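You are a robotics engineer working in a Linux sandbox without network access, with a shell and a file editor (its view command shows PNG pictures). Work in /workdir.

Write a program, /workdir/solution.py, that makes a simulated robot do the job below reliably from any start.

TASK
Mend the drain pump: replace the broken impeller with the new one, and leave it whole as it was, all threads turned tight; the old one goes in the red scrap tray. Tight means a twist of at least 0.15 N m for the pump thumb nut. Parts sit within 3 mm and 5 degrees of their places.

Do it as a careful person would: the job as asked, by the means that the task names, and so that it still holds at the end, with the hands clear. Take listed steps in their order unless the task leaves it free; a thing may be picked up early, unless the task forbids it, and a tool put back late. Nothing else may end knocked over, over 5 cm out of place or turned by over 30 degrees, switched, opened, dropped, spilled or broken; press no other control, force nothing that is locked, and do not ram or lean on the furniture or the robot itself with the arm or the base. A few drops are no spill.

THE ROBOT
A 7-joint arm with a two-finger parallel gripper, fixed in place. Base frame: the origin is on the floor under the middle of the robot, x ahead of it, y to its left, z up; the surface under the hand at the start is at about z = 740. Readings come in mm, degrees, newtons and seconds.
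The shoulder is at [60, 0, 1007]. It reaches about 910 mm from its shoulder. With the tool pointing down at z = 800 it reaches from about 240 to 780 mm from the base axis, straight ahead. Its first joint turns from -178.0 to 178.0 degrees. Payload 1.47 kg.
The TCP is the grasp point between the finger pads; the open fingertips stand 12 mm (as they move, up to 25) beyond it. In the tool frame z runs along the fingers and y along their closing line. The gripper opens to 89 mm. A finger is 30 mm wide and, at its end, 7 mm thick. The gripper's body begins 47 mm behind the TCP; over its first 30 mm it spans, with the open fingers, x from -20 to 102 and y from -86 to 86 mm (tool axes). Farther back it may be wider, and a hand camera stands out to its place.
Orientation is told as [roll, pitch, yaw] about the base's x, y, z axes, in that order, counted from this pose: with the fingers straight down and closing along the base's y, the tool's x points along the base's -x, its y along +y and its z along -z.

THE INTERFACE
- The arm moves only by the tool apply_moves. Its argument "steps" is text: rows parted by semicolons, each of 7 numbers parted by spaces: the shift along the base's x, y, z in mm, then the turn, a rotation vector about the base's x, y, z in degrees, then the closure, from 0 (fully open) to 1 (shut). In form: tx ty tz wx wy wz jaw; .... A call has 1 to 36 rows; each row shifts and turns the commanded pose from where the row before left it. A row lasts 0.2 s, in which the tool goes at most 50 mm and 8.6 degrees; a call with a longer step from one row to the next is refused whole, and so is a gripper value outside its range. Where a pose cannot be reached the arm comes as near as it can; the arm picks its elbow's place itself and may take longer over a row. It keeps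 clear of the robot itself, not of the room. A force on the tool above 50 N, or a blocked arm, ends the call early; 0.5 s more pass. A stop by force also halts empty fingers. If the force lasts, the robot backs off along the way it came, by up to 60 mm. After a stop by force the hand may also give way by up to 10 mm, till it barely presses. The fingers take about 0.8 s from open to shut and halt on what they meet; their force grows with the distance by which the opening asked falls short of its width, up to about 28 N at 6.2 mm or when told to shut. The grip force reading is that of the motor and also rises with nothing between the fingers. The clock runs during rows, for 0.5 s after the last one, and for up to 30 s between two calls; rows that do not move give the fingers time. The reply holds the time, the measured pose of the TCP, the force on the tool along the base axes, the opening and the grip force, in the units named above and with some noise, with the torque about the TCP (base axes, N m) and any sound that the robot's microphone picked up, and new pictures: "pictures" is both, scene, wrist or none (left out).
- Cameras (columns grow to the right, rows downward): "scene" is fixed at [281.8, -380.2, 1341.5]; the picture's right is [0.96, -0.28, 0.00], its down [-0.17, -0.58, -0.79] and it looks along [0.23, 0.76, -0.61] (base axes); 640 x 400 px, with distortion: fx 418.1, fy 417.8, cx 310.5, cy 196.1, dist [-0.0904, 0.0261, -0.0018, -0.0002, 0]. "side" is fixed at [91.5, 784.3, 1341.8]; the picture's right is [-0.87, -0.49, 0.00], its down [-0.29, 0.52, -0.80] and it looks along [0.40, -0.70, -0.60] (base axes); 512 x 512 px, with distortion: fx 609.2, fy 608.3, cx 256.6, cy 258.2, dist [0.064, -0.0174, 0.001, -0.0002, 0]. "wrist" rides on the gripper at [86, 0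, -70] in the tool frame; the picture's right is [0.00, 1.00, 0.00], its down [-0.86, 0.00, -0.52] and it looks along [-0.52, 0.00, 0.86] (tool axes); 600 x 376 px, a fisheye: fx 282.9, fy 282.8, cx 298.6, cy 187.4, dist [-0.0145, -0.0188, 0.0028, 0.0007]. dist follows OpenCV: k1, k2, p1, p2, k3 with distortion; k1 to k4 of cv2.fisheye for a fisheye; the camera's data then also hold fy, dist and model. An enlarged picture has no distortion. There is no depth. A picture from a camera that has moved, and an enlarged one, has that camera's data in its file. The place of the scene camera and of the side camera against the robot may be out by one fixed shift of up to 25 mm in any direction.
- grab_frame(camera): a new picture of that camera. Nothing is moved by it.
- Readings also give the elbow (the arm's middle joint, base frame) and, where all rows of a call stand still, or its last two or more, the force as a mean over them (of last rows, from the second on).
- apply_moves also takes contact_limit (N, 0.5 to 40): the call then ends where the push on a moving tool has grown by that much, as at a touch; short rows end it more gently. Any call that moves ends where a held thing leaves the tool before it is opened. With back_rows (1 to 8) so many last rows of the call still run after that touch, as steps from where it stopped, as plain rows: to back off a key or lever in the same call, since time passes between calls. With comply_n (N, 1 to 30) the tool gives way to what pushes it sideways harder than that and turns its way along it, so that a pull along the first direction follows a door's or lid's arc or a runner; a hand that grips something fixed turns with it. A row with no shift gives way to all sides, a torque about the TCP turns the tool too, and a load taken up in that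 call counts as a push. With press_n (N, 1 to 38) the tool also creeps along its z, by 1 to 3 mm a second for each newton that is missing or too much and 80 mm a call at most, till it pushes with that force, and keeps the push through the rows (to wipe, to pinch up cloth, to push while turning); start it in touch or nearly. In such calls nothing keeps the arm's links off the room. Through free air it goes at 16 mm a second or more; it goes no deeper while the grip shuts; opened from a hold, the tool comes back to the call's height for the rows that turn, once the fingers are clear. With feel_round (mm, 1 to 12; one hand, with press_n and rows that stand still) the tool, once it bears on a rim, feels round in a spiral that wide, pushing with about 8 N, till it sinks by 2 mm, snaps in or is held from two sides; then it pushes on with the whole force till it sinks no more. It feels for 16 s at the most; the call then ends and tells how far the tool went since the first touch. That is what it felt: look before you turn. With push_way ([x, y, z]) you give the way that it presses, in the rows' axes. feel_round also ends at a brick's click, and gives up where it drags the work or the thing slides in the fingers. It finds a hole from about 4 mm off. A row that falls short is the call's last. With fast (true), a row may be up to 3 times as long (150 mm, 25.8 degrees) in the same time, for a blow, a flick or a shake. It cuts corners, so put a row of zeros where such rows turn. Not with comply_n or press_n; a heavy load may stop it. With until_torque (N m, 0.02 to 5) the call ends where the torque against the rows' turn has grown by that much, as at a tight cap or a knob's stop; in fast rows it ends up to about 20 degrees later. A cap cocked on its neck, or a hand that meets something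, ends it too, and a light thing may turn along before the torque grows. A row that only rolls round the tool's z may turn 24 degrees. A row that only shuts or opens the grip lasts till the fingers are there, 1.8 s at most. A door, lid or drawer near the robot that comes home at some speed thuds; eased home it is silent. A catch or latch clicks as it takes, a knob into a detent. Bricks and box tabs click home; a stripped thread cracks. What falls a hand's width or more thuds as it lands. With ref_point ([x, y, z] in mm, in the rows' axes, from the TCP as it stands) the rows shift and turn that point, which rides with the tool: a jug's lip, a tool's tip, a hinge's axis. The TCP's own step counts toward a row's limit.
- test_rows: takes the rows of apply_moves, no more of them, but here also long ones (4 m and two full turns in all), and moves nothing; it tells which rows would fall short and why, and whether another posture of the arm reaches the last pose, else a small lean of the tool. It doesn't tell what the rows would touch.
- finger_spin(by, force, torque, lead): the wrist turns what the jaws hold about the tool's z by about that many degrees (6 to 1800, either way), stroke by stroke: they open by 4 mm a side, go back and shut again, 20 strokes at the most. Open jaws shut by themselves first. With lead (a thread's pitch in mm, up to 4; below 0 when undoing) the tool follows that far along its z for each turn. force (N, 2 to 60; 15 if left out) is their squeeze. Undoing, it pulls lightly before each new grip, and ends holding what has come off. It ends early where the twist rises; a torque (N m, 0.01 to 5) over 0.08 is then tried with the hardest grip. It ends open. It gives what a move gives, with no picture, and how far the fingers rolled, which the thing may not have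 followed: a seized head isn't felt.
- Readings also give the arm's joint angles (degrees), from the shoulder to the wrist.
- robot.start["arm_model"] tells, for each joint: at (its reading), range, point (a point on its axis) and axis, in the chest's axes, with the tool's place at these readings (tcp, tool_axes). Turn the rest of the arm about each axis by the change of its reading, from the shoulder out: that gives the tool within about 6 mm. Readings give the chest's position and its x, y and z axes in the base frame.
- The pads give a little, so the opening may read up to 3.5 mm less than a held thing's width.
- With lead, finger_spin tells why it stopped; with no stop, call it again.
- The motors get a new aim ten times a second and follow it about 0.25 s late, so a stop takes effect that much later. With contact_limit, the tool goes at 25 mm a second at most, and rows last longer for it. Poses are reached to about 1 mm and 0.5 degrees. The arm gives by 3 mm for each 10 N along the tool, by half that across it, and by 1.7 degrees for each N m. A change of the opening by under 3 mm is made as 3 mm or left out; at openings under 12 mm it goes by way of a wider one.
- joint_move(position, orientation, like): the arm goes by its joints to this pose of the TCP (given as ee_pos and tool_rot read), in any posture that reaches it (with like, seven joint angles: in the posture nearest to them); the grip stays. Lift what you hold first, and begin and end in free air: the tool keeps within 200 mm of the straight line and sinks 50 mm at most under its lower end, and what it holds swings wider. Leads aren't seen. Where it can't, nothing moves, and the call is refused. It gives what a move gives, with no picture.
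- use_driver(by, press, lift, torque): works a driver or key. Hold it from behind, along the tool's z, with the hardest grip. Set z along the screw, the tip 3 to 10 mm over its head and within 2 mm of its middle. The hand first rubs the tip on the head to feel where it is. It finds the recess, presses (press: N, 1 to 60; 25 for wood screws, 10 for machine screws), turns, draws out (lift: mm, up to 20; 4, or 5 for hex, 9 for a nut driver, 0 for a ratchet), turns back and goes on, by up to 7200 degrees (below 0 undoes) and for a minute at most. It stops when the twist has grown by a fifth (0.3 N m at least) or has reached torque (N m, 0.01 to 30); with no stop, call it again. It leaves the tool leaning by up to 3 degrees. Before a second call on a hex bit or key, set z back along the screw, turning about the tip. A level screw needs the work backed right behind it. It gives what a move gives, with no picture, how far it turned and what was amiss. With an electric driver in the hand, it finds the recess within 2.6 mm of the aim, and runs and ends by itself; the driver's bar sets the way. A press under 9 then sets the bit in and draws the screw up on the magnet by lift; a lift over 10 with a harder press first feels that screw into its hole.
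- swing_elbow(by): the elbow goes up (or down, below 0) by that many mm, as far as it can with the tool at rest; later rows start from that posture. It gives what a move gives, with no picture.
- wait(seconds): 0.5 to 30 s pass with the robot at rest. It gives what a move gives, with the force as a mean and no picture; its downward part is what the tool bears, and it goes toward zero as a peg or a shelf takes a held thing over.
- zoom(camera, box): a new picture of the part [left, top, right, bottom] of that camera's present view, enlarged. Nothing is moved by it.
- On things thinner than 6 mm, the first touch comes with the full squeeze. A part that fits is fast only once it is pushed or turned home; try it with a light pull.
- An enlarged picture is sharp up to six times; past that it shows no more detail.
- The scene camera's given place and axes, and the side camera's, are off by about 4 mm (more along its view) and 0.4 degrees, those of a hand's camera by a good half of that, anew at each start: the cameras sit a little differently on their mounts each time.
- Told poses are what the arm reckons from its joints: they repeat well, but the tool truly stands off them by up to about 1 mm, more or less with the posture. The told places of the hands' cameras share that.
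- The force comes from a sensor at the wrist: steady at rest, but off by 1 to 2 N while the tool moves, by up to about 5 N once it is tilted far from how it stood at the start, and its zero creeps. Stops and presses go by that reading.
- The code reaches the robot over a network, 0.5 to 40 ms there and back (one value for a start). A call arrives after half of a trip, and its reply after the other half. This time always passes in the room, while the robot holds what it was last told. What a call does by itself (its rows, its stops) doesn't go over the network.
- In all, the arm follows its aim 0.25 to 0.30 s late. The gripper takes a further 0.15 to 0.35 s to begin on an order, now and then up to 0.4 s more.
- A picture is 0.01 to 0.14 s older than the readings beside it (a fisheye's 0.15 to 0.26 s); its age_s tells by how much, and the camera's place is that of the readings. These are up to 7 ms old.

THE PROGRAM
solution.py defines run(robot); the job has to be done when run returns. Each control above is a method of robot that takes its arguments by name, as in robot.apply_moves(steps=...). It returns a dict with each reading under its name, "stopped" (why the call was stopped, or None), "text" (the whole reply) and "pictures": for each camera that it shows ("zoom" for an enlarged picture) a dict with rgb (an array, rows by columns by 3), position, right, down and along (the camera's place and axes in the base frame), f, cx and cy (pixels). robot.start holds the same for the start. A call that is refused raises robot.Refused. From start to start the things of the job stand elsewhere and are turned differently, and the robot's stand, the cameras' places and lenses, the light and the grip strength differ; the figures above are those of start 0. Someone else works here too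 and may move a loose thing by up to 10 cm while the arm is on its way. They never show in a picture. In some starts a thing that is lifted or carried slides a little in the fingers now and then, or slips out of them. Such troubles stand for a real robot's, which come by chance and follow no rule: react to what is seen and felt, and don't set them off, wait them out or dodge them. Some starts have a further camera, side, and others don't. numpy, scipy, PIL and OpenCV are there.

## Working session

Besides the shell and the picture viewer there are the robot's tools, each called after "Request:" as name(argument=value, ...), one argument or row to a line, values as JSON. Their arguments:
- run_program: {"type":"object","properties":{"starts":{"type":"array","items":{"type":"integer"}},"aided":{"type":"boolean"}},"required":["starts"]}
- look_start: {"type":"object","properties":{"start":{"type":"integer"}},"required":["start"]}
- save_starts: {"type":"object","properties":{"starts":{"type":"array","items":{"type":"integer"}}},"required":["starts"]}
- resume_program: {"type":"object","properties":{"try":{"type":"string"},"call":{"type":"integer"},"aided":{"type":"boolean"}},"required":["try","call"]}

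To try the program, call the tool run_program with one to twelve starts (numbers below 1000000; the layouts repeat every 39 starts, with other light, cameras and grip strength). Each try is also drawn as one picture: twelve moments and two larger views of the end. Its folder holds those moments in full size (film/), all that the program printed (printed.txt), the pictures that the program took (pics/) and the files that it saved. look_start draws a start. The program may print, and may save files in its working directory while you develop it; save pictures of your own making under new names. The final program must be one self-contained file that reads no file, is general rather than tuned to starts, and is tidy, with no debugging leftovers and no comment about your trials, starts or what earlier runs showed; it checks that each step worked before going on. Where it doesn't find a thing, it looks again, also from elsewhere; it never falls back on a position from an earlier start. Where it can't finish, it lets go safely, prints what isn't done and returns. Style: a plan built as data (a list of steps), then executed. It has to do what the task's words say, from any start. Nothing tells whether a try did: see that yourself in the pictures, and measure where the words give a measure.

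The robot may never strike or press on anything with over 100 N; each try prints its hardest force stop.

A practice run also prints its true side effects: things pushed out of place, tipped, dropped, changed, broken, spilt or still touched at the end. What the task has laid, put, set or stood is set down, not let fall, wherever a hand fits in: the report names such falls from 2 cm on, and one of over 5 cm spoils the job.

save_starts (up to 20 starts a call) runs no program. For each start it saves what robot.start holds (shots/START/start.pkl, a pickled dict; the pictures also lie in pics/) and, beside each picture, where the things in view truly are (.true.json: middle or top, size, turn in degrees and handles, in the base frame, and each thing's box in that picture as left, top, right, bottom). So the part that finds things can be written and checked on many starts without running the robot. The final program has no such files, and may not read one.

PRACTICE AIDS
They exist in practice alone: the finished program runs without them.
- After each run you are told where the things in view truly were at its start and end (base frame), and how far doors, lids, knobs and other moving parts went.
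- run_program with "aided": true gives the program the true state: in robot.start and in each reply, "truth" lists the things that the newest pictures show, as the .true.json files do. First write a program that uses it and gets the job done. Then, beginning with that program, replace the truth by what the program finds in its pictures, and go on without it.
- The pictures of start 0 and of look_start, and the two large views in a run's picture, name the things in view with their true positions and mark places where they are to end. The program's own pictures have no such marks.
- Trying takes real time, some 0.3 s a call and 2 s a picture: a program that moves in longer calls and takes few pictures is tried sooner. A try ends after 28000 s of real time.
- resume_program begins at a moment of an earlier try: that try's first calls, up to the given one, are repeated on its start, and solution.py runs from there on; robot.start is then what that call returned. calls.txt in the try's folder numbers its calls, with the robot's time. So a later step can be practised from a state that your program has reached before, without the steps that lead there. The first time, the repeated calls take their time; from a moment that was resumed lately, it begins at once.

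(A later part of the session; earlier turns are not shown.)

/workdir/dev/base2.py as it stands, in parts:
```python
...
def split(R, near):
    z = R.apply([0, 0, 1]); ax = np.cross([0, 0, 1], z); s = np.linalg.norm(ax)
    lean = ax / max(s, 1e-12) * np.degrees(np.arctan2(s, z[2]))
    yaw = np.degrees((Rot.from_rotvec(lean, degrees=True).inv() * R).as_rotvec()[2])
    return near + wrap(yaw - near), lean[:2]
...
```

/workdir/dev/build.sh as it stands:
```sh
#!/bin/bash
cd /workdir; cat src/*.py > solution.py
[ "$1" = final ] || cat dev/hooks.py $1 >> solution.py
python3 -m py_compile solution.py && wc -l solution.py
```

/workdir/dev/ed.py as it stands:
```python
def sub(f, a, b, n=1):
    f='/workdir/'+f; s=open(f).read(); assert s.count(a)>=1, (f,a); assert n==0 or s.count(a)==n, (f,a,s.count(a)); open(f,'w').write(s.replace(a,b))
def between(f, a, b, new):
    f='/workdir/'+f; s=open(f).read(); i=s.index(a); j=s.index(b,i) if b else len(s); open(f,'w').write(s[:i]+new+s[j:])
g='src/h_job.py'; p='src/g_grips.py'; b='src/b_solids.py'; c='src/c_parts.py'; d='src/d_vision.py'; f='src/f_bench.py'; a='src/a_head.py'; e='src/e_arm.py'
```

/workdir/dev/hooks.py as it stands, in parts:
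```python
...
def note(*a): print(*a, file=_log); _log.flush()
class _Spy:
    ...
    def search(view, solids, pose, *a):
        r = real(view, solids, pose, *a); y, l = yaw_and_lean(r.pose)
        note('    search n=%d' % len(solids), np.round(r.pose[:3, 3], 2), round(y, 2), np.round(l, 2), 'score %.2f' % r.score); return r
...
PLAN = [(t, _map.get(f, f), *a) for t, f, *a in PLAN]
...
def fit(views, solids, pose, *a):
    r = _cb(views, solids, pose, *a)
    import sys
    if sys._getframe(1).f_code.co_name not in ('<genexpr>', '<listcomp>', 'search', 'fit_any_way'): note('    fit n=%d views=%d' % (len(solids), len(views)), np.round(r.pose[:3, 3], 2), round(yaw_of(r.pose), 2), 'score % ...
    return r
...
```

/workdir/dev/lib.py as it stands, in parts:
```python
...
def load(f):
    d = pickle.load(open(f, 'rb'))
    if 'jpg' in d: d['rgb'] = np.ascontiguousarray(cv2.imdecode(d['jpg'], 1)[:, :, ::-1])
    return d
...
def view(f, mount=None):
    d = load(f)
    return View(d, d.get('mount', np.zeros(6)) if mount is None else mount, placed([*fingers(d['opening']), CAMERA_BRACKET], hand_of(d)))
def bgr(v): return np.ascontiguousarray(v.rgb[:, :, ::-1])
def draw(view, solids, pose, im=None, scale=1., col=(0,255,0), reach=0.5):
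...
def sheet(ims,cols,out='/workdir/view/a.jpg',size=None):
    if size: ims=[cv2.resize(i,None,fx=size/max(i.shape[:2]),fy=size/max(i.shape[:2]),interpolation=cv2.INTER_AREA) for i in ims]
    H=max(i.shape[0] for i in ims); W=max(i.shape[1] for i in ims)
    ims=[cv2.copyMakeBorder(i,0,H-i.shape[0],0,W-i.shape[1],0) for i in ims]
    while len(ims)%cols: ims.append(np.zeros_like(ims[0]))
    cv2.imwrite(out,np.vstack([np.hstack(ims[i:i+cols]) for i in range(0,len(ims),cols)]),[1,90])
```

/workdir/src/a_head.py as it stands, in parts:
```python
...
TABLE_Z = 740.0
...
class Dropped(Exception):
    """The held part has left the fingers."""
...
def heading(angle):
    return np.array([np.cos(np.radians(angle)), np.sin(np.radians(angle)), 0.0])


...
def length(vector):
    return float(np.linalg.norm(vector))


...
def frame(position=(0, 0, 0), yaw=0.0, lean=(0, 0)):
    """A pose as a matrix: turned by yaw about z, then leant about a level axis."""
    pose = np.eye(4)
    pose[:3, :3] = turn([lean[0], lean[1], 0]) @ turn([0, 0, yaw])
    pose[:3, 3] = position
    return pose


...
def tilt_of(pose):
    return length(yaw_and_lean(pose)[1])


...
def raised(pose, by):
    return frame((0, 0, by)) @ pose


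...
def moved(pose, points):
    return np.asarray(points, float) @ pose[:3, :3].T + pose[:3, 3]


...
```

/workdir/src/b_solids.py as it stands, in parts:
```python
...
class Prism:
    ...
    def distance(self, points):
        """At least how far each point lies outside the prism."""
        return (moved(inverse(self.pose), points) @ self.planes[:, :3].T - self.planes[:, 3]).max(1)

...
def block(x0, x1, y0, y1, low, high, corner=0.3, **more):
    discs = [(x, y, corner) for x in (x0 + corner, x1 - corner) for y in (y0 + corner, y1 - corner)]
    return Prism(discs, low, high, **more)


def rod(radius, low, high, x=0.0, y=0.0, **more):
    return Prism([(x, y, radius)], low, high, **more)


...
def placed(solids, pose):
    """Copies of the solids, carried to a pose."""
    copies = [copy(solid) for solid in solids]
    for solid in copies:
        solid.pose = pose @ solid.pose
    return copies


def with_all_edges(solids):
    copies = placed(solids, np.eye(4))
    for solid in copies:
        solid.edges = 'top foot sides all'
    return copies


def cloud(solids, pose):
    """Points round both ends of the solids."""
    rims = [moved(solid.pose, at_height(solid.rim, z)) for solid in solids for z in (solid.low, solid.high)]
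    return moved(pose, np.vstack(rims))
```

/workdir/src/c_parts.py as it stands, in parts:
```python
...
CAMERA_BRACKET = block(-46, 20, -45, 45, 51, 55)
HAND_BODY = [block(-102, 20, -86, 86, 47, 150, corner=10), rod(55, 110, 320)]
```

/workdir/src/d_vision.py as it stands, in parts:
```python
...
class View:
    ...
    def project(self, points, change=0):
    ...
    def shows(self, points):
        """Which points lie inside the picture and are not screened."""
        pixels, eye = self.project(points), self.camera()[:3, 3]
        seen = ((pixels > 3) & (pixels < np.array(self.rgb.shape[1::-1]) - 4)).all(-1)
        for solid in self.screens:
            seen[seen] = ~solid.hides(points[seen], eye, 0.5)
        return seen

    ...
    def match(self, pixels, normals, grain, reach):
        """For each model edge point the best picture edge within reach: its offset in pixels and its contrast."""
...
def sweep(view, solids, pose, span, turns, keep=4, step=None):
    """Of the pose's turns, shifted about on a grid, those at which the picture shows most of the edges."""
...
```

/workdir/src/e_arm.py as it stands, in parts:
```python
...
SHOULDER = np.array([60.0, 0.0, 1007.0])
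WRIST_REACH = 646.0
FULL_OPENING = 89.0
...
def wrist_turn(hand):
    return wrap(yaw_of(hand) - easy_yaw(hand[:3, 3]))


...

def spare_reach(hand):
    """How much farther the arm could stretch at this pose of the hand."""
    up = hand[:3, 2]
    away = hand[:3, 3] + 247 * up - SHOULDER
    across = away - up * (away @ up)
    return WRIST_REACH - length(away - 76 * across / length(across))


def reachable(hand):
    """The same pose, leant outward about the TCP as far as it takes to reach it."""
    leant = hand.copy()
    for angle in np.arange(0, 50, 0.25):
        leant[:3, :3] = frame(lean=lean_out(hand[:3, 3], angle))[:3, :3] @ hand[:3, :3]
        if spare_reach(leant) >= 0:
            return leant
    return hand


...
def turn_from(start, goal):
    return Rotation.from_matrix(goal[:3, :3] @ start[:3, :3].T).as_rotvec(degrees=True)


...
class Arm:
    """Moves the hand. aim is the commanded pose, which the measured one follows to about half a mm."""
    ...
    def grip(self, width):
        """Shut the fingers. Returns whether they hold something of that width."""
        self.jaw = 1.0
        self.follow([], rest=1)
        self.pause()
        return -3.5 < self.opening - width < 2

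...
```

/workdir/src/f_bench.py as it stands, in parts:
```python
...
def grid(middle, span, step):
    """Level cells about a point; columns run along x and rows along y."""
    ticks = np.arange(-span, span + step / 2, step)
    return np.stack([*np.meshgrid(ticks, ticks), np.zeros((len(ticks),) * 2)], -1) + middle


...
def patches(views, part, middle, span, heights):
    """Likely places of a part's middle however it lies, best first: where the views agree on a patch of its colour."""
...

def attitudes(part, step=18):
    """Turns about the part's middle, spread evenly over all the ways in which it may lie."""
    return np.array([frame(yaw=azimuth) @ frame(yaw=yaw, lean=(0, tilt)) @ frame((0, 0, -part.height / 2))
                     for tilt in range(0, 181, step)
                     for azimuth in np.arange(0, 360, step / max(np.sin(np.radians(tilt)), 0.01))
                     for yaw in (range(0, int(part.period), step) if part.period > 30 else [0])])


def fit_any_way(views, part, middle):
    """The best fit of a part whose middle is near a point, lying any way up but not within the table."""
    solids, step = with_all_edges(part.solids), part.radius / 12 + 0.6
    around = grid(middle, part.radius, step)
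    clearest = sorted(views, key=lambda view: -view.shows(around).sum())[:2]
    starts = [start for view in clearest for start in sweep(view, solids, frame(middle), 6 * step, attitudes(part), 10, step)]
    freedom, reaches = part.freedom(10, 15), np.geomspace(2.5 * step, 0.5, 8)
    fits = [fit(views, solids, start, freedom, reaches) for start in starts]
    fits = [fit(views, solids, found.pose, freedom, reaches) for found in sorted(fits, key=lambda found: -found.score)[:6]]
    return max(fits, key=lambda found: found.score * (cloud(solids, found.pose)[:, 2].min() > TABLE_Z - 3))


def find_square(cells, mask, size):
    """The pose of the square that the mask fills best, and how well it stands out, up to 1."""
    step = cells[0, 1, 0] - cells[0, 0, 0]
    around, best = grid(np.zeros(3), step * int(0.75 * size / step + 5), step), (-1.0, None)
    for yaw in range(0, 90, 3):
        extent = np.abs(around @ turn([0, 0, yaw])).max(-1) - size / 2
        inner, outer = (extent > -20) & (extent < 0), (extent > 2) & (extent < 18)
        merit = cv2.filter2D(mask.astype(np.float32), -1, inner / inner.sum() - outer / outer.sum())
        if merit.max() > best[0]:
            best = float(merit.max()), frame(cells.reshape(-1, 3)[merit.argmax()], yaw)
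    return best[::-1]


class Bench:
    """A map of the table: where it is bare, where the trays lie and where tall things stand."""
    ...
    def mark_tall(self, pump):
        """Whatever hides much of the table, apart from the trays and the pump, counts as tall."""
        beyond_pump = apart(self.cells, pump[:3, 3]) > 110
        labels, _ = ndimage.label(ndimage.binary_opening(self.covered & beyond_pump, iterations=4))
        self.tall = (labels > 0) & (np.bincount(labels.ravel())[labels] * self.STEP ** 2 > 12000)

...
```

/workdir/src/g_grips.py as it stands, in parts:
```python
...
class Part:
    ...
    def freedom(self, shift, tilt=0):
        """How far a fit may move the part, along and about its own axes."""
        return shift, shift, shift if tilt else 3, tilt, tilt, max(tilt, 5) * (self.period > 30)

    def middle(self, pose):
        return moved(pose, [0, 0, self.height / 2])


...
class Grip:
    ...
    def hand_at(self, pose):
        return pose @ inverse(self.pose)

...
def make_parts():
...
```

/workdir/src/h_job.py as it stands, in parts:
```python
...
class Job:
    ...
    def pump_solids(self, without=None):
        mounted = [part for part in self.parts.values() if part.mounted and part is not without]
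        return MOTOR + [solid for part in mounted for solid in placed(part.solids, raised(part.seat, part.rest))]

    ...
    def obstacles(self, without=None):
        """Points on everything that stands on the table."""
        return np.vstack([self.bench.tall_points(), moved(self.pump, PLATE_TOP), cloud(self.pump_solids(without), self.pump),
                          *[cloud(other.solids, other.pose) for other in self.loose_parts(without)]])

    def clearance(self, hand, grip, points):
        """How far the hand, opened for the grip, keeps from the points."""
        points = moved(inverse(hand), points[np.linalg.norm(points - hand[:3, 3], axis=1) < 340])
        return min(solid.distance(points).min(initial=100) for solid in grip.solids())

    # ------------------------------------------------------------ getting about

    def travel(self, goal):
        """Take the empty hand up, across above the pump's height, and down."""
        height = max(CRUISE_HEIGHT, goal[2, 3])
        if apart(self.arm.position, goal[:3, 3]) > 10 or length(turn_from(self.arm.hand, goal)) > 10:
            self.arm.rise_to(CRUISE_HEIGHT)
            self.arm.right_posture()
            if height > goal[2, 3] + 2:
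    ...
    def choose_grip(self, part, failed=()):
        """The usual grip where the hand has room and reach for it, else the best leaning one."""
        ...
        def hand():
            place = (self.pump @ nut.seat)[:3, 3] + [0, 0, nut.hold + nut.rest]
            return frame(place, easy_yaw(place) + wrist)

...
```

```bash
cd /workdir; python3 - <<'E'
exec(open('dev/ed.py').read())
between(e,"def spare_reach(hand):","def reachable(",'''def wrist_frame(hand):
    """Where the arm's wrist lies at this pose of the hand: the hand nods about the frame's z."""
    up = hand[:3, 2]
    axis = np.cross(up, hand[:3, 3] - SHOULDER)
    axis /= length(axis)
    pose = frame(hand[:3, 3] + 247 * up - 76 * np.cross(axis, up))
    pose[:3, :3] = np.column_stack([up, np.cross(axis, up), axis])
    return pose


def spare_reach(hand):
    """How much farther the arm could stretch at this pose of the hand."""
    return WRIST_REACH - length(wrist_frame(hand)[:3, 3] - SHOULDER)


''')
sub(c,"HAND_BODY = [block(-102, 20, -86, 86, 47, 150, corner=10), rod(55, 110, 320)]\n","HAND_BODY = [block(-102, 20, -86, 86, 47, 150, corner=10), rod(55, 110, 320)]\nWRIST = rod(50, -90, 90)\n")
between(g,"    def clearance(self","    # ------------------------------------------------------------ getting about",'''    def clearance(self, hand, grip, points):
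        """How far the wrist and the hand, opened for the grip, keep from the points."""
        points = points[np.linalg.norm(points - hand[:3, 3], axis=1) < 380]
        solids = [*placed(grip.solids(), hand), *placed([WRIST], wrist_frame(hand))]
        return min(solid.distance(points).min(initial=100) for solid in solids)

''')
between(f,"def attitudes(","def find_square(",'''def attitudes(part, step=18):
    """Poses spread evenly over all the ways in which a part may lie on a floor, its middle over the origin."""
    poses = [frame(yaw=azimuth) @ frame(yaw=yaw, lean=(0, tilt)) @ frame((0, 0, -part.height / 2))
             for tilt in range(0, 181, step)
             for azimuth in np.arange(0, 360, step / max(np.sin(np.radians(tilt)), 0.01))
             for yaw in (range(0, int(part.period), step) if part.period > 30 else [0])]
    points = cloud(part.solids, np.eye(4))
    return np.array([raised(pose, -moved(pose, points)[:, 2].min()) for pose in poses])


def fit_any_way(views, part, middle):
    """The best fit of a part whose middle is near a point, lying any way up but not within the table."""
    def refined(pose):
        found = fit(views, solids, pose, part.freedom(10, 15), np.geomspace(2.5 * step, 0.5, 8))
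        found.score *= cloud(solids, found.pose)[:, 2].min() > TABLE_Z - 3
        return found

    solids, step = with_all_edges(part.solids), part.radius / 12 + 0.6
    floor = frame([*middle[:2], TABLE_Z + 2 if middle[2] < TABLE_Z + 30 else middle[2] - part.height / 2])
    clearest = sorted(views, key=lambda view: -view.shows(grid(middle, part.radius, step)).sum())[:2]
    fits = [refined(start) for view in clearest for start in sweep(view, solids, floor, 6 * step, attitudes(part), 10, step)]
    fits = [refined(found.pose) for found in sorted(fits, key=lambda found: -found.score)[:6]]
    return max(fits, key=lambda found: found.score)


''')
E
cat > /tmp/t2.py <<'E'
exec(open('/workdir/dev/lib.py').read())
d='/workdir/runs/026_start109'
vs=[view(d+'/v%03d.pkl'%i) for i in range(6)]
j=Job.__new__(Job); j.parts=make_parts(); j.held=None
b=j.bench=Bench(vs); j.pump=frame([532,390,740],-68); b.mark_tall(j.pump)
p=j.parts['new impeller']
for r in (0,10,20,30):
    p.pose=frame(np.array([575,689,744])+r*heading(53),26.7)
    try: g=j.choose_grip(p)
    except Trouble as e: print(e); continue
    h=g.hand_at(p.pose); print(r,round(tilt_of(h)),round(wrist_turn(h)),np.round(g.pose[:3,3],1),'spare %.1f'%spare_reach(h),'wristclear %.1f'%placed([WRIST],wrist_frame(h))[0].distance(j.obstacles(p)).min())
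h=frame([574.6,683.6,787.3]); h[:3,:3]=Rotation.from_euler('xyz',[0.3,45.4,-111.5],degrees=True).as_matrix()
print('contact pose', wrist_frame(h)[:3,3], placed([WRIST],wrist_frame(h))[0].distance(j.obstacles(p)).min())
vs=[view(d+'/v%03d.pkl'%i) for i in (16,17,18)]
r=fit_any_way(vs,p,np.array([578,685,750.])); print(p.middle(r.pose),tilt_of(r.pose),r.score)
E
python3 /tmp/t2.py
```

```text
0 45 -15 [ 25.4  -0.  -34.9] spare 8.7 wristclear 38.9
10 50 -15 [ 26.6   0.  -34. ] spare 7.4 wristclear 28.9
20 55 -15 [ 27.6   0.  -32.6] spare 3.7 wristclear 21.3
the hand cannot get at the new impeller
contact pose [458.55641394 489.77582868 912.80329378] -11.617415904265243
[574.73301897 689.26396031 736.53267154] 177.08095867528877 0.0
```

```bash
cd /workdir; cat > /tmp/t3.py <<'E'
exec(open('/workdir/dev/lib.py').read())
d='/workdir/runs/026_start109'
p=make_parts()['new impeller']
vs=[view(d+'/v%03d.pkl'%i) for i in (16,17,18)]
S=with_all_edges(p.solids)
up=fit(vs,S,frame([575,689,744],26.7),p.freedom(10,15)); print(up.pose[:3,3],tilt_of(up.pose),up.score)
step=p.radius/12+.6
for v in vs[:2]:
    for s in sweep(v,S,frame([578,685,742]),6*step,attitudes(p),10,step):
        r=fit(vs,S,s,p.freedom(10,15),np.geomspace(2.5*step,.5,8)); print(np.round(p.middle(s)),round(tilt_of(s)),'->',np.round(p.middle(r.pose)),round(tilt_of(r.pose)),'%.2f'%r.score)
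ims=[]
for v in vs:
    c=v.project(np.array([575,689,750.])).astype(int); im=draw(v,S,up.pose,scale=3); raw=cv2.resize(bgr(v),None,fx=3,fy=3,interpolation=cv2.INTER_CUBIC)
    ims+=[x[3*c[1]-150:3*c[1]+150,3*c[0]-150:3*c[0]+150] for x in (raw,im)]
sheet(ims[::2]+ims[1::2],3)
E
python3 /tmp/t3.py
```

```text
[574.68072311 688.80746081 744.84091917] 0.9989638149793063 0.7197414636611938
[573. 690. 755.] 144 -> [575. 689. 736.] 176 0.75
[576. 687. 755.] 144 -> [575. 689. 737.] 177 0.75
[573. 687. 754.] 162 -> [575. 689. 737.] 177 0.76
[573. 687. 754.] 162 -> [575. 689. 737.] 177 0.76
[571. 687. 754.] 162 -> [575. 689. 737.] 177 0.75
[569. 685. 754.] 162 -> [575. 689. 737.] 177 0.77
[569. 685. 754.] 162 -> [575. 689. 737.] 178 0.77
[571. 687. 754.] 162 -> [575. 689. 736.] 177 0.75
[573. 685. 754.] 162 -> [575. 689. 737.] 178 0.73
[573. 685. 753.] 180 -> [575. 689. 737.] 177 0.76
[573. 687. 759.] 126 -> [574. 691. 752.] 128 0.32
[578. 690. 756.] 126 -> [575. 692. 750.] 127 0.39
[576. 685. 754.] 162 -> [574. 689. 738.] 173 0.70
[576. 685. 754.] 162 -> [575. 689. 737.] 177 0.75
[576. 683. 753.] 180 -> [575. 689. 737.] 177 0.76
[576. 687. 755.] 144 -> [574. 692. 750.] 127 0.36
[576. 683. 753.] 180 -> [575. 689. 737.] 177 0.76
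[573. 683. 754.] 162 -> [575. 689. 737.] 177 0.77
[578. 685. 754.] 162 -> [575. 689. 737.] 177 0.76
[576. 687. 758.] 126 -> [575. 691. 752.] 127 0.34
```

View /workdir/view/a.jpg

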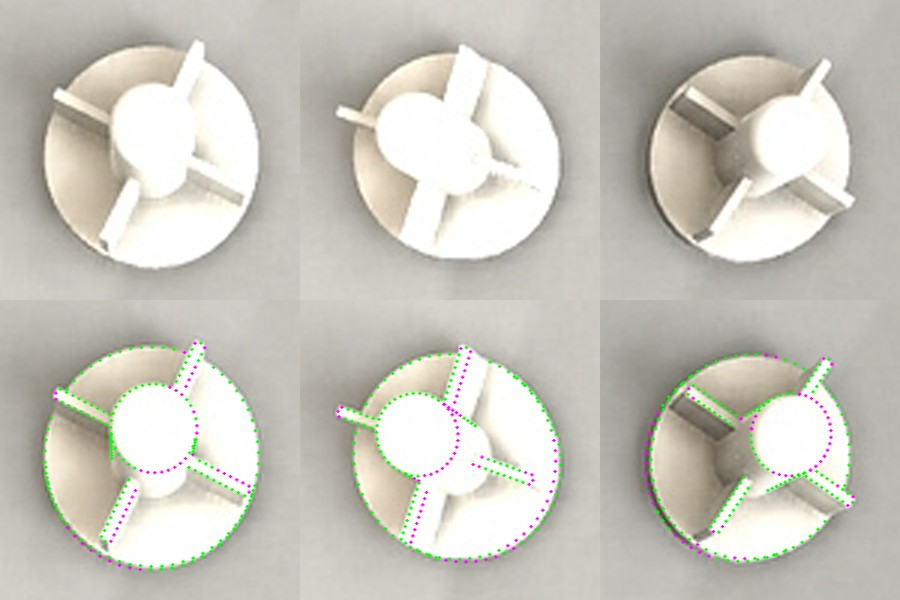

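```bash
cd /workdir; python3 - <<'E'
exec(open('dev/ed.py').read())
between(f,"def attitudes(","def fit_any_way(",'''def attitudes(part, tilt, step=18):
    """The ways in which a part may lie on a floor at this tilt, its middle over the origin."""
    poses = [frame(yaw=azimuth) @ frame(yaw=yaw, lean=(0, tilt)) @ frame((0, 0, -part.height / 2))
             for azimuth in np.arange(0, 360, step / max(np.sin(np.radians(tilt)), 0.01))
             for yaw in (range(0, int(part.period), step) if part.period > 30 else [0])]
    points = cloud(part.solids, np.eye(4))
    return np.array([raised(pose, -moved(pose, points)[:, 2].min()) for pose in poses])


''')
sub(f,"""    fits = [refined(start) for view in clearest for start in sweep(view, solids, floor, 6 * step, attitudes(part), 10, step)]
""","""    fits = [refined(start) for view, tilt in product(clearest, range(0, 181, 18))
            for start in sweep(view, solids, floor, 6 * step, attitudes(part, tilt), 2, step)]
""")
E
time python3 /tmp/t2.py | tail -1
cat > dev/inject.py <<'E'

# ---- drop injection (practice only): open the jaws part way through the n-th carry of a part
import os as _os
_plan = _js.loads('''@PLAN@''')
_rng = np.random.default_rng(); _count = {}; _state = dict(job=None)
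_carry = Job.carry
def _inj_carry(s, goal):
    name = s.held.name; _count[name] = _count.get(name, 0) + 1
    _state['job'] = s if [name, _count[name]] in _plan else None
    try: return _carry(s, goal)
    finally: _state['job'] = None
Job.carry = _inj_carry
_gt = Arm.go_through
def _inj_gt(s, poses, stride=30.0):
    if _state['job'] is None: return _gt(s, poses, stride)
    real = s.follow
    def follow(steps, rest=0, **k):
        del s.follow
        cut = int(_rng.integers(1, len(steps)))
        rows = []; path = [s.aim, *steps[:min(cut + 4, len(steps))]]
        jaw = float(np.clip(1 - (s.opening + 8) / FULL_OPENING, 0, 1))
        path = path[-36:] if len(path) <= 36 else path
        if len(path) > 36: real(path[1:-30]); cut -= len(path) - 31; path = path[-31:]
        for i, (b, a) in enumerate(zip(path, path[1:])): rows.append((*(a - b)[:3, 3], *turn_from(b, a), jaw if i >= cut - 1 else 1.0))
        rows += [(0, 0, 0, 0, 0, 0, jaw)] * 2
        note('INJECT drop', _state['job'].held.name, 'row', cut, 'of', len(steps))
        s.note(s.robot.apply_moves(steps='; '.join(' '.join('%.4f' % v for v in r) for r in rows)))
        s.aim = s.hand; s.width_held = None
        raise Dropped('injected')
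    s.follow = follow
    return _gt(s, poses, stride)
Arm.go_through = _inj_gt
E
cat > dev/inj.sh <<'E'
#!/bin/bash
cd /workdir; python3 -c "import sys; open('/tmp/inj.py','w').write(open('dev/inject.py').read().replace('@PLAN@',sys.argv[1]))" "$1"; dev/build.sh /tmp/inj.py
E
chmod +x dev/inj.sh; dev/inj.sh '[["first nut",1],["second nut",2],["cover",1],["housing",2],["old impeller",1],["new impeller",2]]'
```

```text
[574.75458254 688.61356201 756.33480364] 1.0399792815038438 0.7208232283592224
1749 solution.py
real	0m19.496s
user	0m21.167s
sys	0m0.300s
```

Request:
run_program(
  starts=[109,82,83,84,85,86],
  aided=true,
)

```text
start 109: the program ran to its end; ended at 896 s after 505 calls; force stops 0; side effects: none; picture: runs/027_start109/film.png
truly, at the start (base frame, mm): pump motor middle [532.0, 390.0, 797.0], turned -68.0 degrees; pump housing middle [520.0, 385.0, 818.0], turned -68.0 degrees; pump cover middle [532.0, 390.0, 851.0], turned -68.0 degrees; new impeller middle [577.0, 687.0, 755.0], turned 117.0 degrees; pump thumb nut middle [514.0, 436.0, 850.0], turned -68.0 degrees; pump thumb nut middle [551.0, 343.0, 850.0], turned -68.0 degrees; red scrap tray top [582.0, 168.0, 744.0], turned -106.0 degrees; red scrap tray middle [582.0, 168.0, 747.0], turned -106.0 degrees
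truly, at the end (base frame, mm): pump motor middle [531.0, 389.0, 797.0], turned -68.0 degrees; pump housing middle [707.0, 288.0, 756.0], turned -5.0 degrees; pump cover middle [751.0, 125.0, 757.0], turned 172.0 degrees; new impeller middle [531.0, 389.0, 819.0], turned 118.0 degrees; pump thumb nut middle [666.0, 342.0, 750.0], turned -16.0 degrees; pump thumb nut middle [607.0, 282.0, 750.0], turned -12.0 degrees; broken impeller middle [583.0, 169.0, 755.0], turned -67.0 degrees; red scrap tray top [582.0, 168.0, 744.0], turned -106.0 degrees; red scrap tray middle [582.0, 168.0, 747.0], turned -106.0 degrees; leaflet middle [880.0, 415.0, 873.0], turned -90.0 degrees; parts tray middle [581.0, 688.0, 747.0], turned -107.0 degrees
The first nut slipped out of the fingers.
The cover slipped out of the fingers.
The old impeller slipped out of the fingers.
The new impeller slipped out of the fingers.
The housing slipped out of the fingers.
Stopped: the hand cannot get at the housing. Not done: put the housing on; put the cover on; put the first nut on; screw the first nut down; put the second nut on; screw the second nut down; tighten the first nut; tighten the second nut.

start 82: the program ran to its end; ended at 972 s after 529 calls; force stops 0; side effects: none; picture: runs/027_start82/film.png
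truly, at the start (base frame, mm): pump motor middle [479.0, 298.0, 797.0], turned -61.0 degrees; pump housing middle [468.0, 292.0, 818.0], turned -61.0 degrees; pump cover middle [479.0, 298.0, 851.0], turned -61.0 degrees; new impeller middle [448.0, 605.0, 755.0], turned -43.0 degrees; pump thumb nut middle [455.0, 341.0, 850.0], turned -61.0 degrees; pump thumb nut middle [503.0, 254.0, 850.0], turned -61.0 degrees; red scrap tray top [535.0, 90.0, 744.0], turned -86.0 degrees; parts tray middle [451.0, 581.0, 747.0], turned -65.0 degrees
truly, at the end (base frame, mm): pump motor middle [478.0, 296.0, 797.0], turned -61.0 degrees; pump housing middle [560.0, 413.0, 756.0], turned -17.0 degrees; pump cover middle [343.0, 211.0, 757.0], turned -61.0 degrees; new impeller middle [478.0, 296.0, 819.0], turned -62.0 degrees; pump thumb nut middle [355.0, 405.0, 750.0], turned 69.0 degrees; pump thumb nut middle [427.0, 163.0, 750.0], turned -179.0 degrees; broken impeller middle [538.0, 87.0, 755.0], turned 178.0 degrees; red scrap tray top [535.0, 90.0, 744.0], turned -86.0 degrees; parts tray middle [451.0, 581.0, 747.0], turned -65.0 degrees
The first nut slipped out of the fingers.
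The first nut slipped out of the fingers.
The cover slipped out of the fingers.
The old impeller slipped out of the fingers.
The housing slipped out of the fingers.
Stopped: the hand cannot get at the housing. Not done: put the housing on; put the cover on; put the first nut on; screw the first nut down; put the second nut on; screw the second nut down; tighten the first nut; tighten the second nut.

start 83: the program ran to its end; ended at 515 s after 258 calls; force stops 0; side effects: none; picture: runs/027_start83/film.png
truly, at the start (base frame, mm): pump motor middle [457.0, 288.0, 797.0], turned -53.0 degrees; pump housing middle [447.0, 280.0, 818.0], turned -53.0 degrees; pump cover middle [457.0, 288.0, 851.0], turned -53.0 degrees; new impeller middle [404.0, 552.0, 755.0], turned 143.0 degrees; pump thumb nut middle [427.0, 328.0, 850.0], turned -53.0 degrees; pump thumb nut middle [487.0, 248.0, 850.0], turned -53.0 degrees; red scrap tray top [459.0, 86.0, 744.0], turned -106.0 degrees
truly, at the end (base frame, mm): pump motor middle [457.0, 288.0, 797.0], turned -54.0 degrees; pump housing middle [447.0, 281.0, 818.0], turned -54.0 degrees; pump cover middle [457.0, 288.0, 851.0], turned -54.0 degrees; new impeller middle [408.0, 545.0, 755.0], turned 145.0 degrees; pump thumb nut middle [401.0, 416.0, 752.0], turned -107.0 degrees; pump thumb nut middle [487.0, 248.0, 850.0], turned -54.0 degrees; red scrap tray top [459.0, 86.0, 744.0], turned -106.0 degrees; parts tray middle [427.0, 557.0, 747.0], turned -83.0 degrees; leaflet middle [721.0, 285.0, 873.0], turned -106.0 degrees; red scrap tray middle [459.0, 86.0, 747.0], turned -106.0 degrees
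The first nut slipped out of the fingers.
Stopped: the first nut could not be gripped. Not done: take the first nut off; undo the second nut; take the second nut off; take the cover off; take the housing off; put the old impeller in the scrap tray; press the new impeller on; put the housing on; put the cover on; put the first nut on; screw the first nut down; put the second nut on; screw the second nut down; tighten the first nut; tighten the second nut.

start 84: the program ran to its end; ended at 1967 s after 865 calls; force stops 0; side effects: none; picture: runs/027_start84/film.png
truly, at the start (base frame, mm): pump motor middle [577.0, 274.0, 797.0], turned -77.0 degrees; pump housing middle [565.0, 271.0, 818.0], turned -77.0 degrees; pump cover middle [577.0, 274.0, 851.0], turned -77.0 degrees; new impeller middle [678.0, 549.0, 755.0], turned 79.0 degrees; pump thumb nut middle [566.0, 323.0, 850.0], turned -77.0 degrees; pump thumb nut middle [588.0, 225.0, 850.0], turned -77.0 degrees; red scrap tray top [683.0, 72.0, 744.0], turned -63.0 degrees; red scrap tray middle [683.0, 72.0, 747.0], turned -63.0 degrees
truly, at the end (base frame, mm): pump motor middle [576.0, 273.0, 797.0], turned -77.0 degrees; pump housing middle [679.0, 199.0, 780.0], turned -63.0 degrees; pump cover middle [545.0, -8.0, 757.0], turned 103.0 degrees; new impeller middle [576.0, 273.0, 819.0], turned -77.0 degrees; pump thumb nut middle [714.0, 257.0, 750.0], turned -8.0 degrees; pump thumb nut middle [570.0, 136.0, 750.0], turned -19.0 degrees; broken impeller middle [658.0, 71.0, 756.0], turned -60.0 degrees; red scrap tray top [683.0, 71.0, 744.0], turned -63.0 degrees; red scrap tray middle [683.0, 71.0, 747.0], turned -63.0 degrees; leaflet middle [928.0, 348.0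, 873.0], turned -94.0 degrees; parts tray middle [642.0, 557.0, 747.0], turned -69.0 degrees
The first nut slipped out of the fingers.
The cover slipped out of the fingers.
The old impeller slipped out of the fingers.
The new impeller slipped out of the fingers.
The housing slipped out of the fingers.
Stopped: the hand cannot get at the housing. Not done: put the housing on; put the cover on; put the first nut on; screw the first nut down; put the second nut on; screw the second nut down; tighten the first nut; tighten the second nut.

start 85: the program ran to its end; ended at 219 s after 133 calls; force stops 0; side effects: none; picture: runs/027_start85/film.png
truly, at the start (base frame, mm): pump motor middle [403.0, 213.0, 797.0], turned -82.0 degrees; pump housing middle [391.0, 211.0, 818.0], turned -82.0 degrees; pump cover middle [403.0, 213.0, 851.0], turned -82.0 degrees; new impeller middle [447.0, 496.0, 755.0], turned 160.0 degrees; pump thumb nut middle [396.0, 263.0, 850.0], turned -82.0 degrees; pump thumb nut middle [410.0, 163.0, 850.0], turned -82.0 degrees; red scrap tray top [428.0, 27.0, 744.0], turned -78.0 degrees; red scrap tray middle [428.0, 27.0, 747.0], turned -78.0 degrees
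truly, at the end (base frame, mm): pump motor middle [403.0, 213.0, 797.0], turned -82.0 degrees; pump housing middle [391.0, 211.0, 818.0], turned -82.0 degrees; pump cover middle [403.0, 213.0, 851.0], turned -82.0 degrees; new impeller middle [447.0, 496.0, 755.0], turned 160.0 degrees; pump thumb nut middle [407.0, 286.0, 759.0], turned -109.0 degrees; pump thumb nut middle [410.0, 164.0, 850.0], turned -82.0 degrees; red scrap tray top [428.0, 27.0, 744.0], turned -78.0 degrees; parts tray middle [460.0, 531.0, 747.0], turned -82.0 degrees; red scrap tray middle [428.0, 27.0, 747.0], turned -78.0 degrees
The first nut slipped out of the fingers.
Stopped: the hand cannot get at the first nut. Not done: take the first nut off; undo the second nut; take the second nut off; take the cover off; take the housing off; put the old impeller in the scrap tray; press the new impeller on; put the housing on; put the cover on; put the first nut on; screw the first nut down; put the second nut on; screw the second nut down; tighten the first nut; tighten the second nut.

start 86: the program ran to its end; ended at 255 s after 147 calls; force stops 0; side effects: pump nut0 on the floor; picture: runs/027_start86/film.png
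truly, at the start (base frame, mm): pump motor middle [692.0, 249.0, 797.0], turned -110.0 degrees; pump housing middle [681.0, 253.0, 818.0], turned -110.0 degrees; pump cover middle [692.0, 249.0, 851.0], turned -110.0 degrees; new impeller middle [677.0, 563.0, 755.0], turned -112.0 degrees; pump thumb nut middle [709.0, 296.0, 850.0], turned -110.0 degrees; pump thumb nut middle [675.0, 202.0, 850.0], turned -110.0 degrees; red scrap tray top [658.0, 28.0, 744.0], turned -77.0 degrees
truly, at the end (base frame, mm): pump motor middle [692.0, 250.0, 797.0], turned -109.0 degrees; pump housing middle [680.0, 254.0, 818.0], turned -109.0 degrees; pump cover middle [692.0, 250.0, 851.0], turned -109.0 degrees; new impeller middle [606.0, 353.0, 751.0], turned -136.0 degrees; pump thumb nut middle [151.0, 473.0, 12.0], turned 141.0 degrees; pump thumb nut middle [675.0, 203.0, 850.0], turned -109.0 degrees; red scrap tray top [658.0, 28.0, 744.0], turned -77.0 degrees; parts tray middle [623.0, 526.0, 747.0], turned -79.0 degrees; leaflet middle [894.0, 253.0, 873.0], turned -89.0 degrees; red scrap tray middle [658.0, 28.0, 747.0], turned -77.0 degrees
The first nut slipped out of the fingers.
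Stopped: the hand cannot get at the first nut. Not done: take the first nut off; undo the second nut; take the second nut off; take the cover off; take the housing off; put the old impeller in the scrap tray; press the new impeller on; put the housing on; put the cover on; put the first nut on; screw the first nut down; put the second nut on; screw the second nut down; tighten the first nut; tighten the second nut.
```

```bash
cd /workdir; cat > dev/ev.py <<'E'
import sys,re
# ev.py RUN key [nth] [max]: events after the nth INJECT of a part
run,key=sys.argv[1:3]; nth=int(sys.argv[3]) if len(sys.argv)>3 else 0; mx=int(sys.argv[4]) if len(sys.argv)>4 else 40
L=open(f'/workdir/runs/{run}/log.txt').read().split('\n')
idx=[i for i,l in enumerate(L) if l.startswith('INJECT') and key in l]
i0=idx[nth]; tag={'nut':'nut','cover':'cov','housing':'hou','old':'bro','new':'new'}[[k for k in ('nut','cover','housing','old','new') if k in key][0]]
last=None; out=[]; cur=''
for n,l in enumerate(L[i0:],i0+1):
    s=None
    if l.startswith('INJECT'):
        if n>i0+1: break
        s=l
    elif 'PIC' in l:
        t=' '.join(m for m in re.findall(r'\w+\([^)]*\)',l) if m.startswith(tag) and not (tag=='nut' and ',850 ' in m))
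        cur+=' '+l.split()[1]
        if t!=last and t: s='TRUE '+t; last=t
    elif re.match(r'# (take_off|put_on|throw_out|unscrew|screw_down)',l): out.append(f'{n} {cur} {l}'); break
    elif l.startswith('#'): cur+=' #'+l.split()[1]
    elif re.search('ANYWAY|CHOSEN|->  ?s|GRIP',l) and not l.startswith('  t'): s=re.sub(' +',' ',l)
    elif l.startswith('  t') and re.search(r"\['",l): s='   !'+l[l.rindex("['"):][:90]
    if s: out.append((f'{n}{cur} | ' if cur else '    ')+s); cur=''
print('\n'.join(o[:210] for o in out[:mx]))
E
python3 dev/ev.py 027_start83 "first nut" 0 30; python3 dev/ev.py 027_start85 "first nut"; python3 dev/ev.py 027_start86 "first nut"; for s in 109 82 84; do python3 dev/ev.py 027_start$s housing 0 14; done
```

```text
    INJECT drop first nut row 8 of 11
167 #release #pick #look_near v014 | TRUE nut(401,416,752 y-107 t90)
222 v015 v016 |  ANYWAY first nut [400. 418. 750.] -> [400.5 417. 751.7] tilt 91 az 163 score 0.56 (25s)
     CHOSEN w 23.7 tilt0 91 hand tilt 55 wrist -70 after 11 [ -1.4 0. -30.2] (0s)
231 v017 |    !['stopped in row 8: the force on the tool changed by as much a']
293 #release #look_near v018 v019 v020 |  ANYWAY first nut [398. 418. 750.] -> [401.8 416.3 751.5] tilt 102 az 165 score 0.48 (11s)
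     CHOSEN w 23.7 tilt0 102 hand tilt 55 wrist -67 after 22 [ -3.4 0. -26.9] (0s)
303 v021 |    !['stopped in row 9: the force on the tool changed by as much a']
365 #release #look_near v022 v023 v024 |  ANYWAY first nut [399. 418. 750.] -> [400.6 417.2 751. ] tilt 92 az 162 score 0.51 (18s)
     CHOSEN w 23.7 tilt0 92 hand tilt 55 wrist -70 after 12 [ -1.6 0. -29.8] (0s)
374 v025 |    !['stopped in row 9: the force on the tool changed by as much a']
436 #release #look_near v026 v027 v028 |  ANYWAY first nut [399. 418. 750.] -> [400.6 417.2 751.2] tilt 93 az 161 score 0.47 (10s)
     CHOSEN w 23.7 tilt0 93 hand tilt 0 wrist 111 after 38 [ 7.5 0. -21.4] (0s)
445 v029 |    !['stopped in row 7: the force on the tool changed by as much a']
508 #release #look_near v030 v031 v032 |  ANYWAY first nut [399. 418. 750.] -> [400.6 417.2 750.8] tilt 92 az 163 score 0.51 (16s)
     CHOSEN w 23.7 tilt0 92 hand tilt 55 wrist -70 after 12 [ -1.5 0. -29.9] (0s)
517 v033 |    !['stopped in row 9: the force on the tool changed by as much a']
579 #release #look_near v034 v035 v036 |  ANYWAY first nut [399. 418. 750.] -> [400.9 417.1 750.9] tilt 93 az 162 score 0.48 (11s)
     CHOSEN w 23.7 tilt0 93 hand tilt 0 wrist 111 after 38 [ 10.5 -0. -17.1] (0s)
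588 v037 |    !['stopped in row 9: the force on the tool changed by as much a']
651 #release #look_near v038 v039 v040 |  ANYWAY first nut [399. 418. 750.] -> [400.8 417.1 751.5] tilt 93 az 162 score 0.52 (10s)
     CHOSEN w 23.7 tilt0 93 hand tilt 0 wrist 111 after 38 [ 10.5 0. -17.1] (0s)
660 v041 |    !['stopped in row 9: the force on the tool changed by as much a']
723 #release #look_near v042 v043 v044 |  ANYWAY first nut [399. 418. 750.] -> [400.8 417.2 751.6] tilt 92 az 162 score 0.53 (11s)
     CHOSEN w 23.7 tilt0 92 hand tilt 55 wrist -70 after 12 [ -1.5 0. -30. ] (0s)
733 v045 |    !['stopped in row 9: the force on the tool changed by as much a']
    INJECT drop first nut row 3 of 11
       !['heard: thud']
160 #release #pick #look_near v014 | TRUE nut(407,286,759 y-109 t90)
215 v015 v016 |  ANYWAY first nut [408. 285. 750.] -> [407.6 286. 758.8] tilt 92 az -20 score 0.53 (10s)
    INJECT drop first nut row 8 of 15
       !['heard: thud, thud, thud, thud']
191 #release #pick #look_near v017 | TRUE nut(151,473,12 y141 t90)
246 v018 v019 |  ANYWAY first nut [669. 182. 750.] -> [687.6 192.4 755.6] tilt 109 az -174 score 1.00 (10s)
    INJECT drop housing row 1 of 16
1141 #release #pick #look_near v073 | TRUE hou(707,288,756 y-5 t0)
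1196 v074 v075 |  ANYWAY housing [811. 262. 786.] -> [814.8 268.7 804.8] tilt 68 az 25 score 0.59 (65s)
    INJECT drop housing row 3 of 14
1010 #release #pick #look_near v061 | TRUE hou(560,413,756 y-17 t0)
1067 v062 v063 |  ANYWAY housing [529. 528. 786.] -> [577. 502.2 794.7] tilt 68 az 115 score 0.29 (58s)
     ANYWAY housing [701. 350. 810.] -> [673.4 398.1 853.9] tilt 109 az -158 score 0.41 (49s)
     ANYWAY housing [561. 208. 786.] -> [542.7 185.5 828.7] tilt 69 az 5 score 0.52 (64s)
     CHOSEN w 58 tilt0 69 hand tilt 20 wrist -15 after 0 [ 25.6 -0. -23.1] (0s)
1239 v064 #look_near v065 v066 v067 |  ANYWAY housing [658. 108. 762.] -> [687.8 155.8 792.9] tilt 100 az 66 score 0.37 (84s)
     ANYWAY housing [538. 24. 798.] -> [489.6 29.6 783.5] tilt 136 az 94 score 0.30 (53s)
     ANYWAY housing [510. 254. 858.] -> [516.7 246.9 898.4] tilt 118 az 95 score 0.39 (82s)
1423 #survey v068 v069 v070 v071 v072 v073 #look_near v074 v075 v076 |  ANYWAY housing [404. 492. 774.] -> [377. 478.6 787.9] tilt 51 az -155 score 0.76 (55s)
     CHOSEN w 58 tilt0 51 hand tilt 30 wrist -32 after 0 [ 3.2 0. -24. ] (0s)
1492 v077 #look_near v078 v079 v080 |  ANYWAY housing [548. 556. 762.] -> [622.8 543.3 782. ] tilt 92 az -65 score 0.74 (60s)
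    INJECT drop housing row 18 of 24
2686 #release #sits_on_pump v155 | TRUE hou(679,199,780 y-63 t90)
2700 v156 v157 |  -> sits_on_pump False
2760 #pick #look_near v158 v159 v160 |  ANYWAY housing [424. 327. 810.] -> [442.6 316.5 847.2] tilt 105 az -1 score 0.48 (45s)
     CHOSEN w 58 tilt0 105 hand tilt 25 wrist -41 after 25 [ 4.3 0. -9.5] (0s)
2823 v161 #look_near v162 v163 v164 |  ANYWAY housing [371. 379. 834.] -> [406.3 361.7 873.8] tilt 75 az -0 score 0.48 (82s)
     CHOSEN w 58 tilt0 75 hand tilt 0 wrist -47 after 20 [ 2.6 0. -10.5] (0s)
2886 v165 #look_near v166 v167 v168 |  ANYWAY housing [301. 414. 762.] -> [308.3 420.4 801.9] tilt 54 az 91 score 0.40 (90s)
     ANYWAY housing [515. 202. 750.] -> [519.7 226.6 796.5] tilt 63 az 13 score 0.71 (36s)
     CHOSEN w 58 tilt0 63 hand tilt 20 wrist -14 after 28 [ 2.9 0. -8.8] (0s)
3002 v169 #look_near v170 v171 v172 |  ANYWAY housing [414. 309. 810.] -> [413.8 311.9 842.2] tilt 49 az 91 score 0.45 (63s)
     CHOSEN w 58 tilt0 49 hand tilt 25 wrist 50 after 19 [ 4.1 0. -10.6] (0s)
3067 v173 #look_near v174 v175 v176 |  ANYWAY housing [352. 362. 822.] -> [331. 346.2 838.9] tilt 131 az -0 score 0.39 (77s)
     ANYWAY housing [530. 282. 822.] -> [497.6 243.6 875.3] tilt 81 az 180 score 0.51 (80s)
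```

```bash
cd /workdir; cat >> dev/lib.py <<'E'
def state(run, n):
    d='/workdir/runs/'+run; s=pickle.load(open(d+'/s%03d.pkl'%n,'rb'))
    j=Job.__new__(Job); j.parts=make_parts(); j.held=None; j.pump=s['pump']
    for k,(m,r,po,fa) in s['parts'].items(): q=j.parts[k]; q.mounted,q.rest,q.pose,q.fallen=m,r,po,fa
    j.bench=Bench([view(d+'/v%03d.pkl'%i) for i in range(6)]); j.bench.mark_tall(j.pump)
    vs=[view(d+'/v%03d.pkl'%i) for i in range(n,n+3)]
    for v in vs: v.screens+=placed(j.pump_solids(),j.pump)
    return j,j.parts[s['part']],s['place'],vs
E
cat > /tmp/t4.py <<'E'
exec(open('/workdir/dev/lib.py').read())
ims=[]
for run,n in (('027_start109',73),('027_start82',61),('027_start84',158)):
    j,p,place,vs=state(run,n); print(np.round(place),np.round(patches(vs,p,place,160,range(10,130,12))[:6]).tolist(), vs[0].rgb.shape)
    ims+=[bgr(v) for v in vs]
sheet(ims,3,size=460)
E
python3 /tmp/t4.py
```

```text
[651. 306. 811.] [[811.0, 262.0, 786.0], [579.0, 366.0, 846.0], [681.0, 146.0, 786.0]] (600, 600, 3)
[541. 368. 851.] [[529.0, 528.0, 786.0], [701.0, 350.0, 810.0], [561.0, 208.0, 786.0]] (600, 600, 3)
[584. 257. 864.] [[424.0, 327.0, 810.0], [582.0, 237.0, 822.0], [604.0, 417.0, 810.0], [574.0, 97.0, 798.0]] (600, 600, 3)
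```

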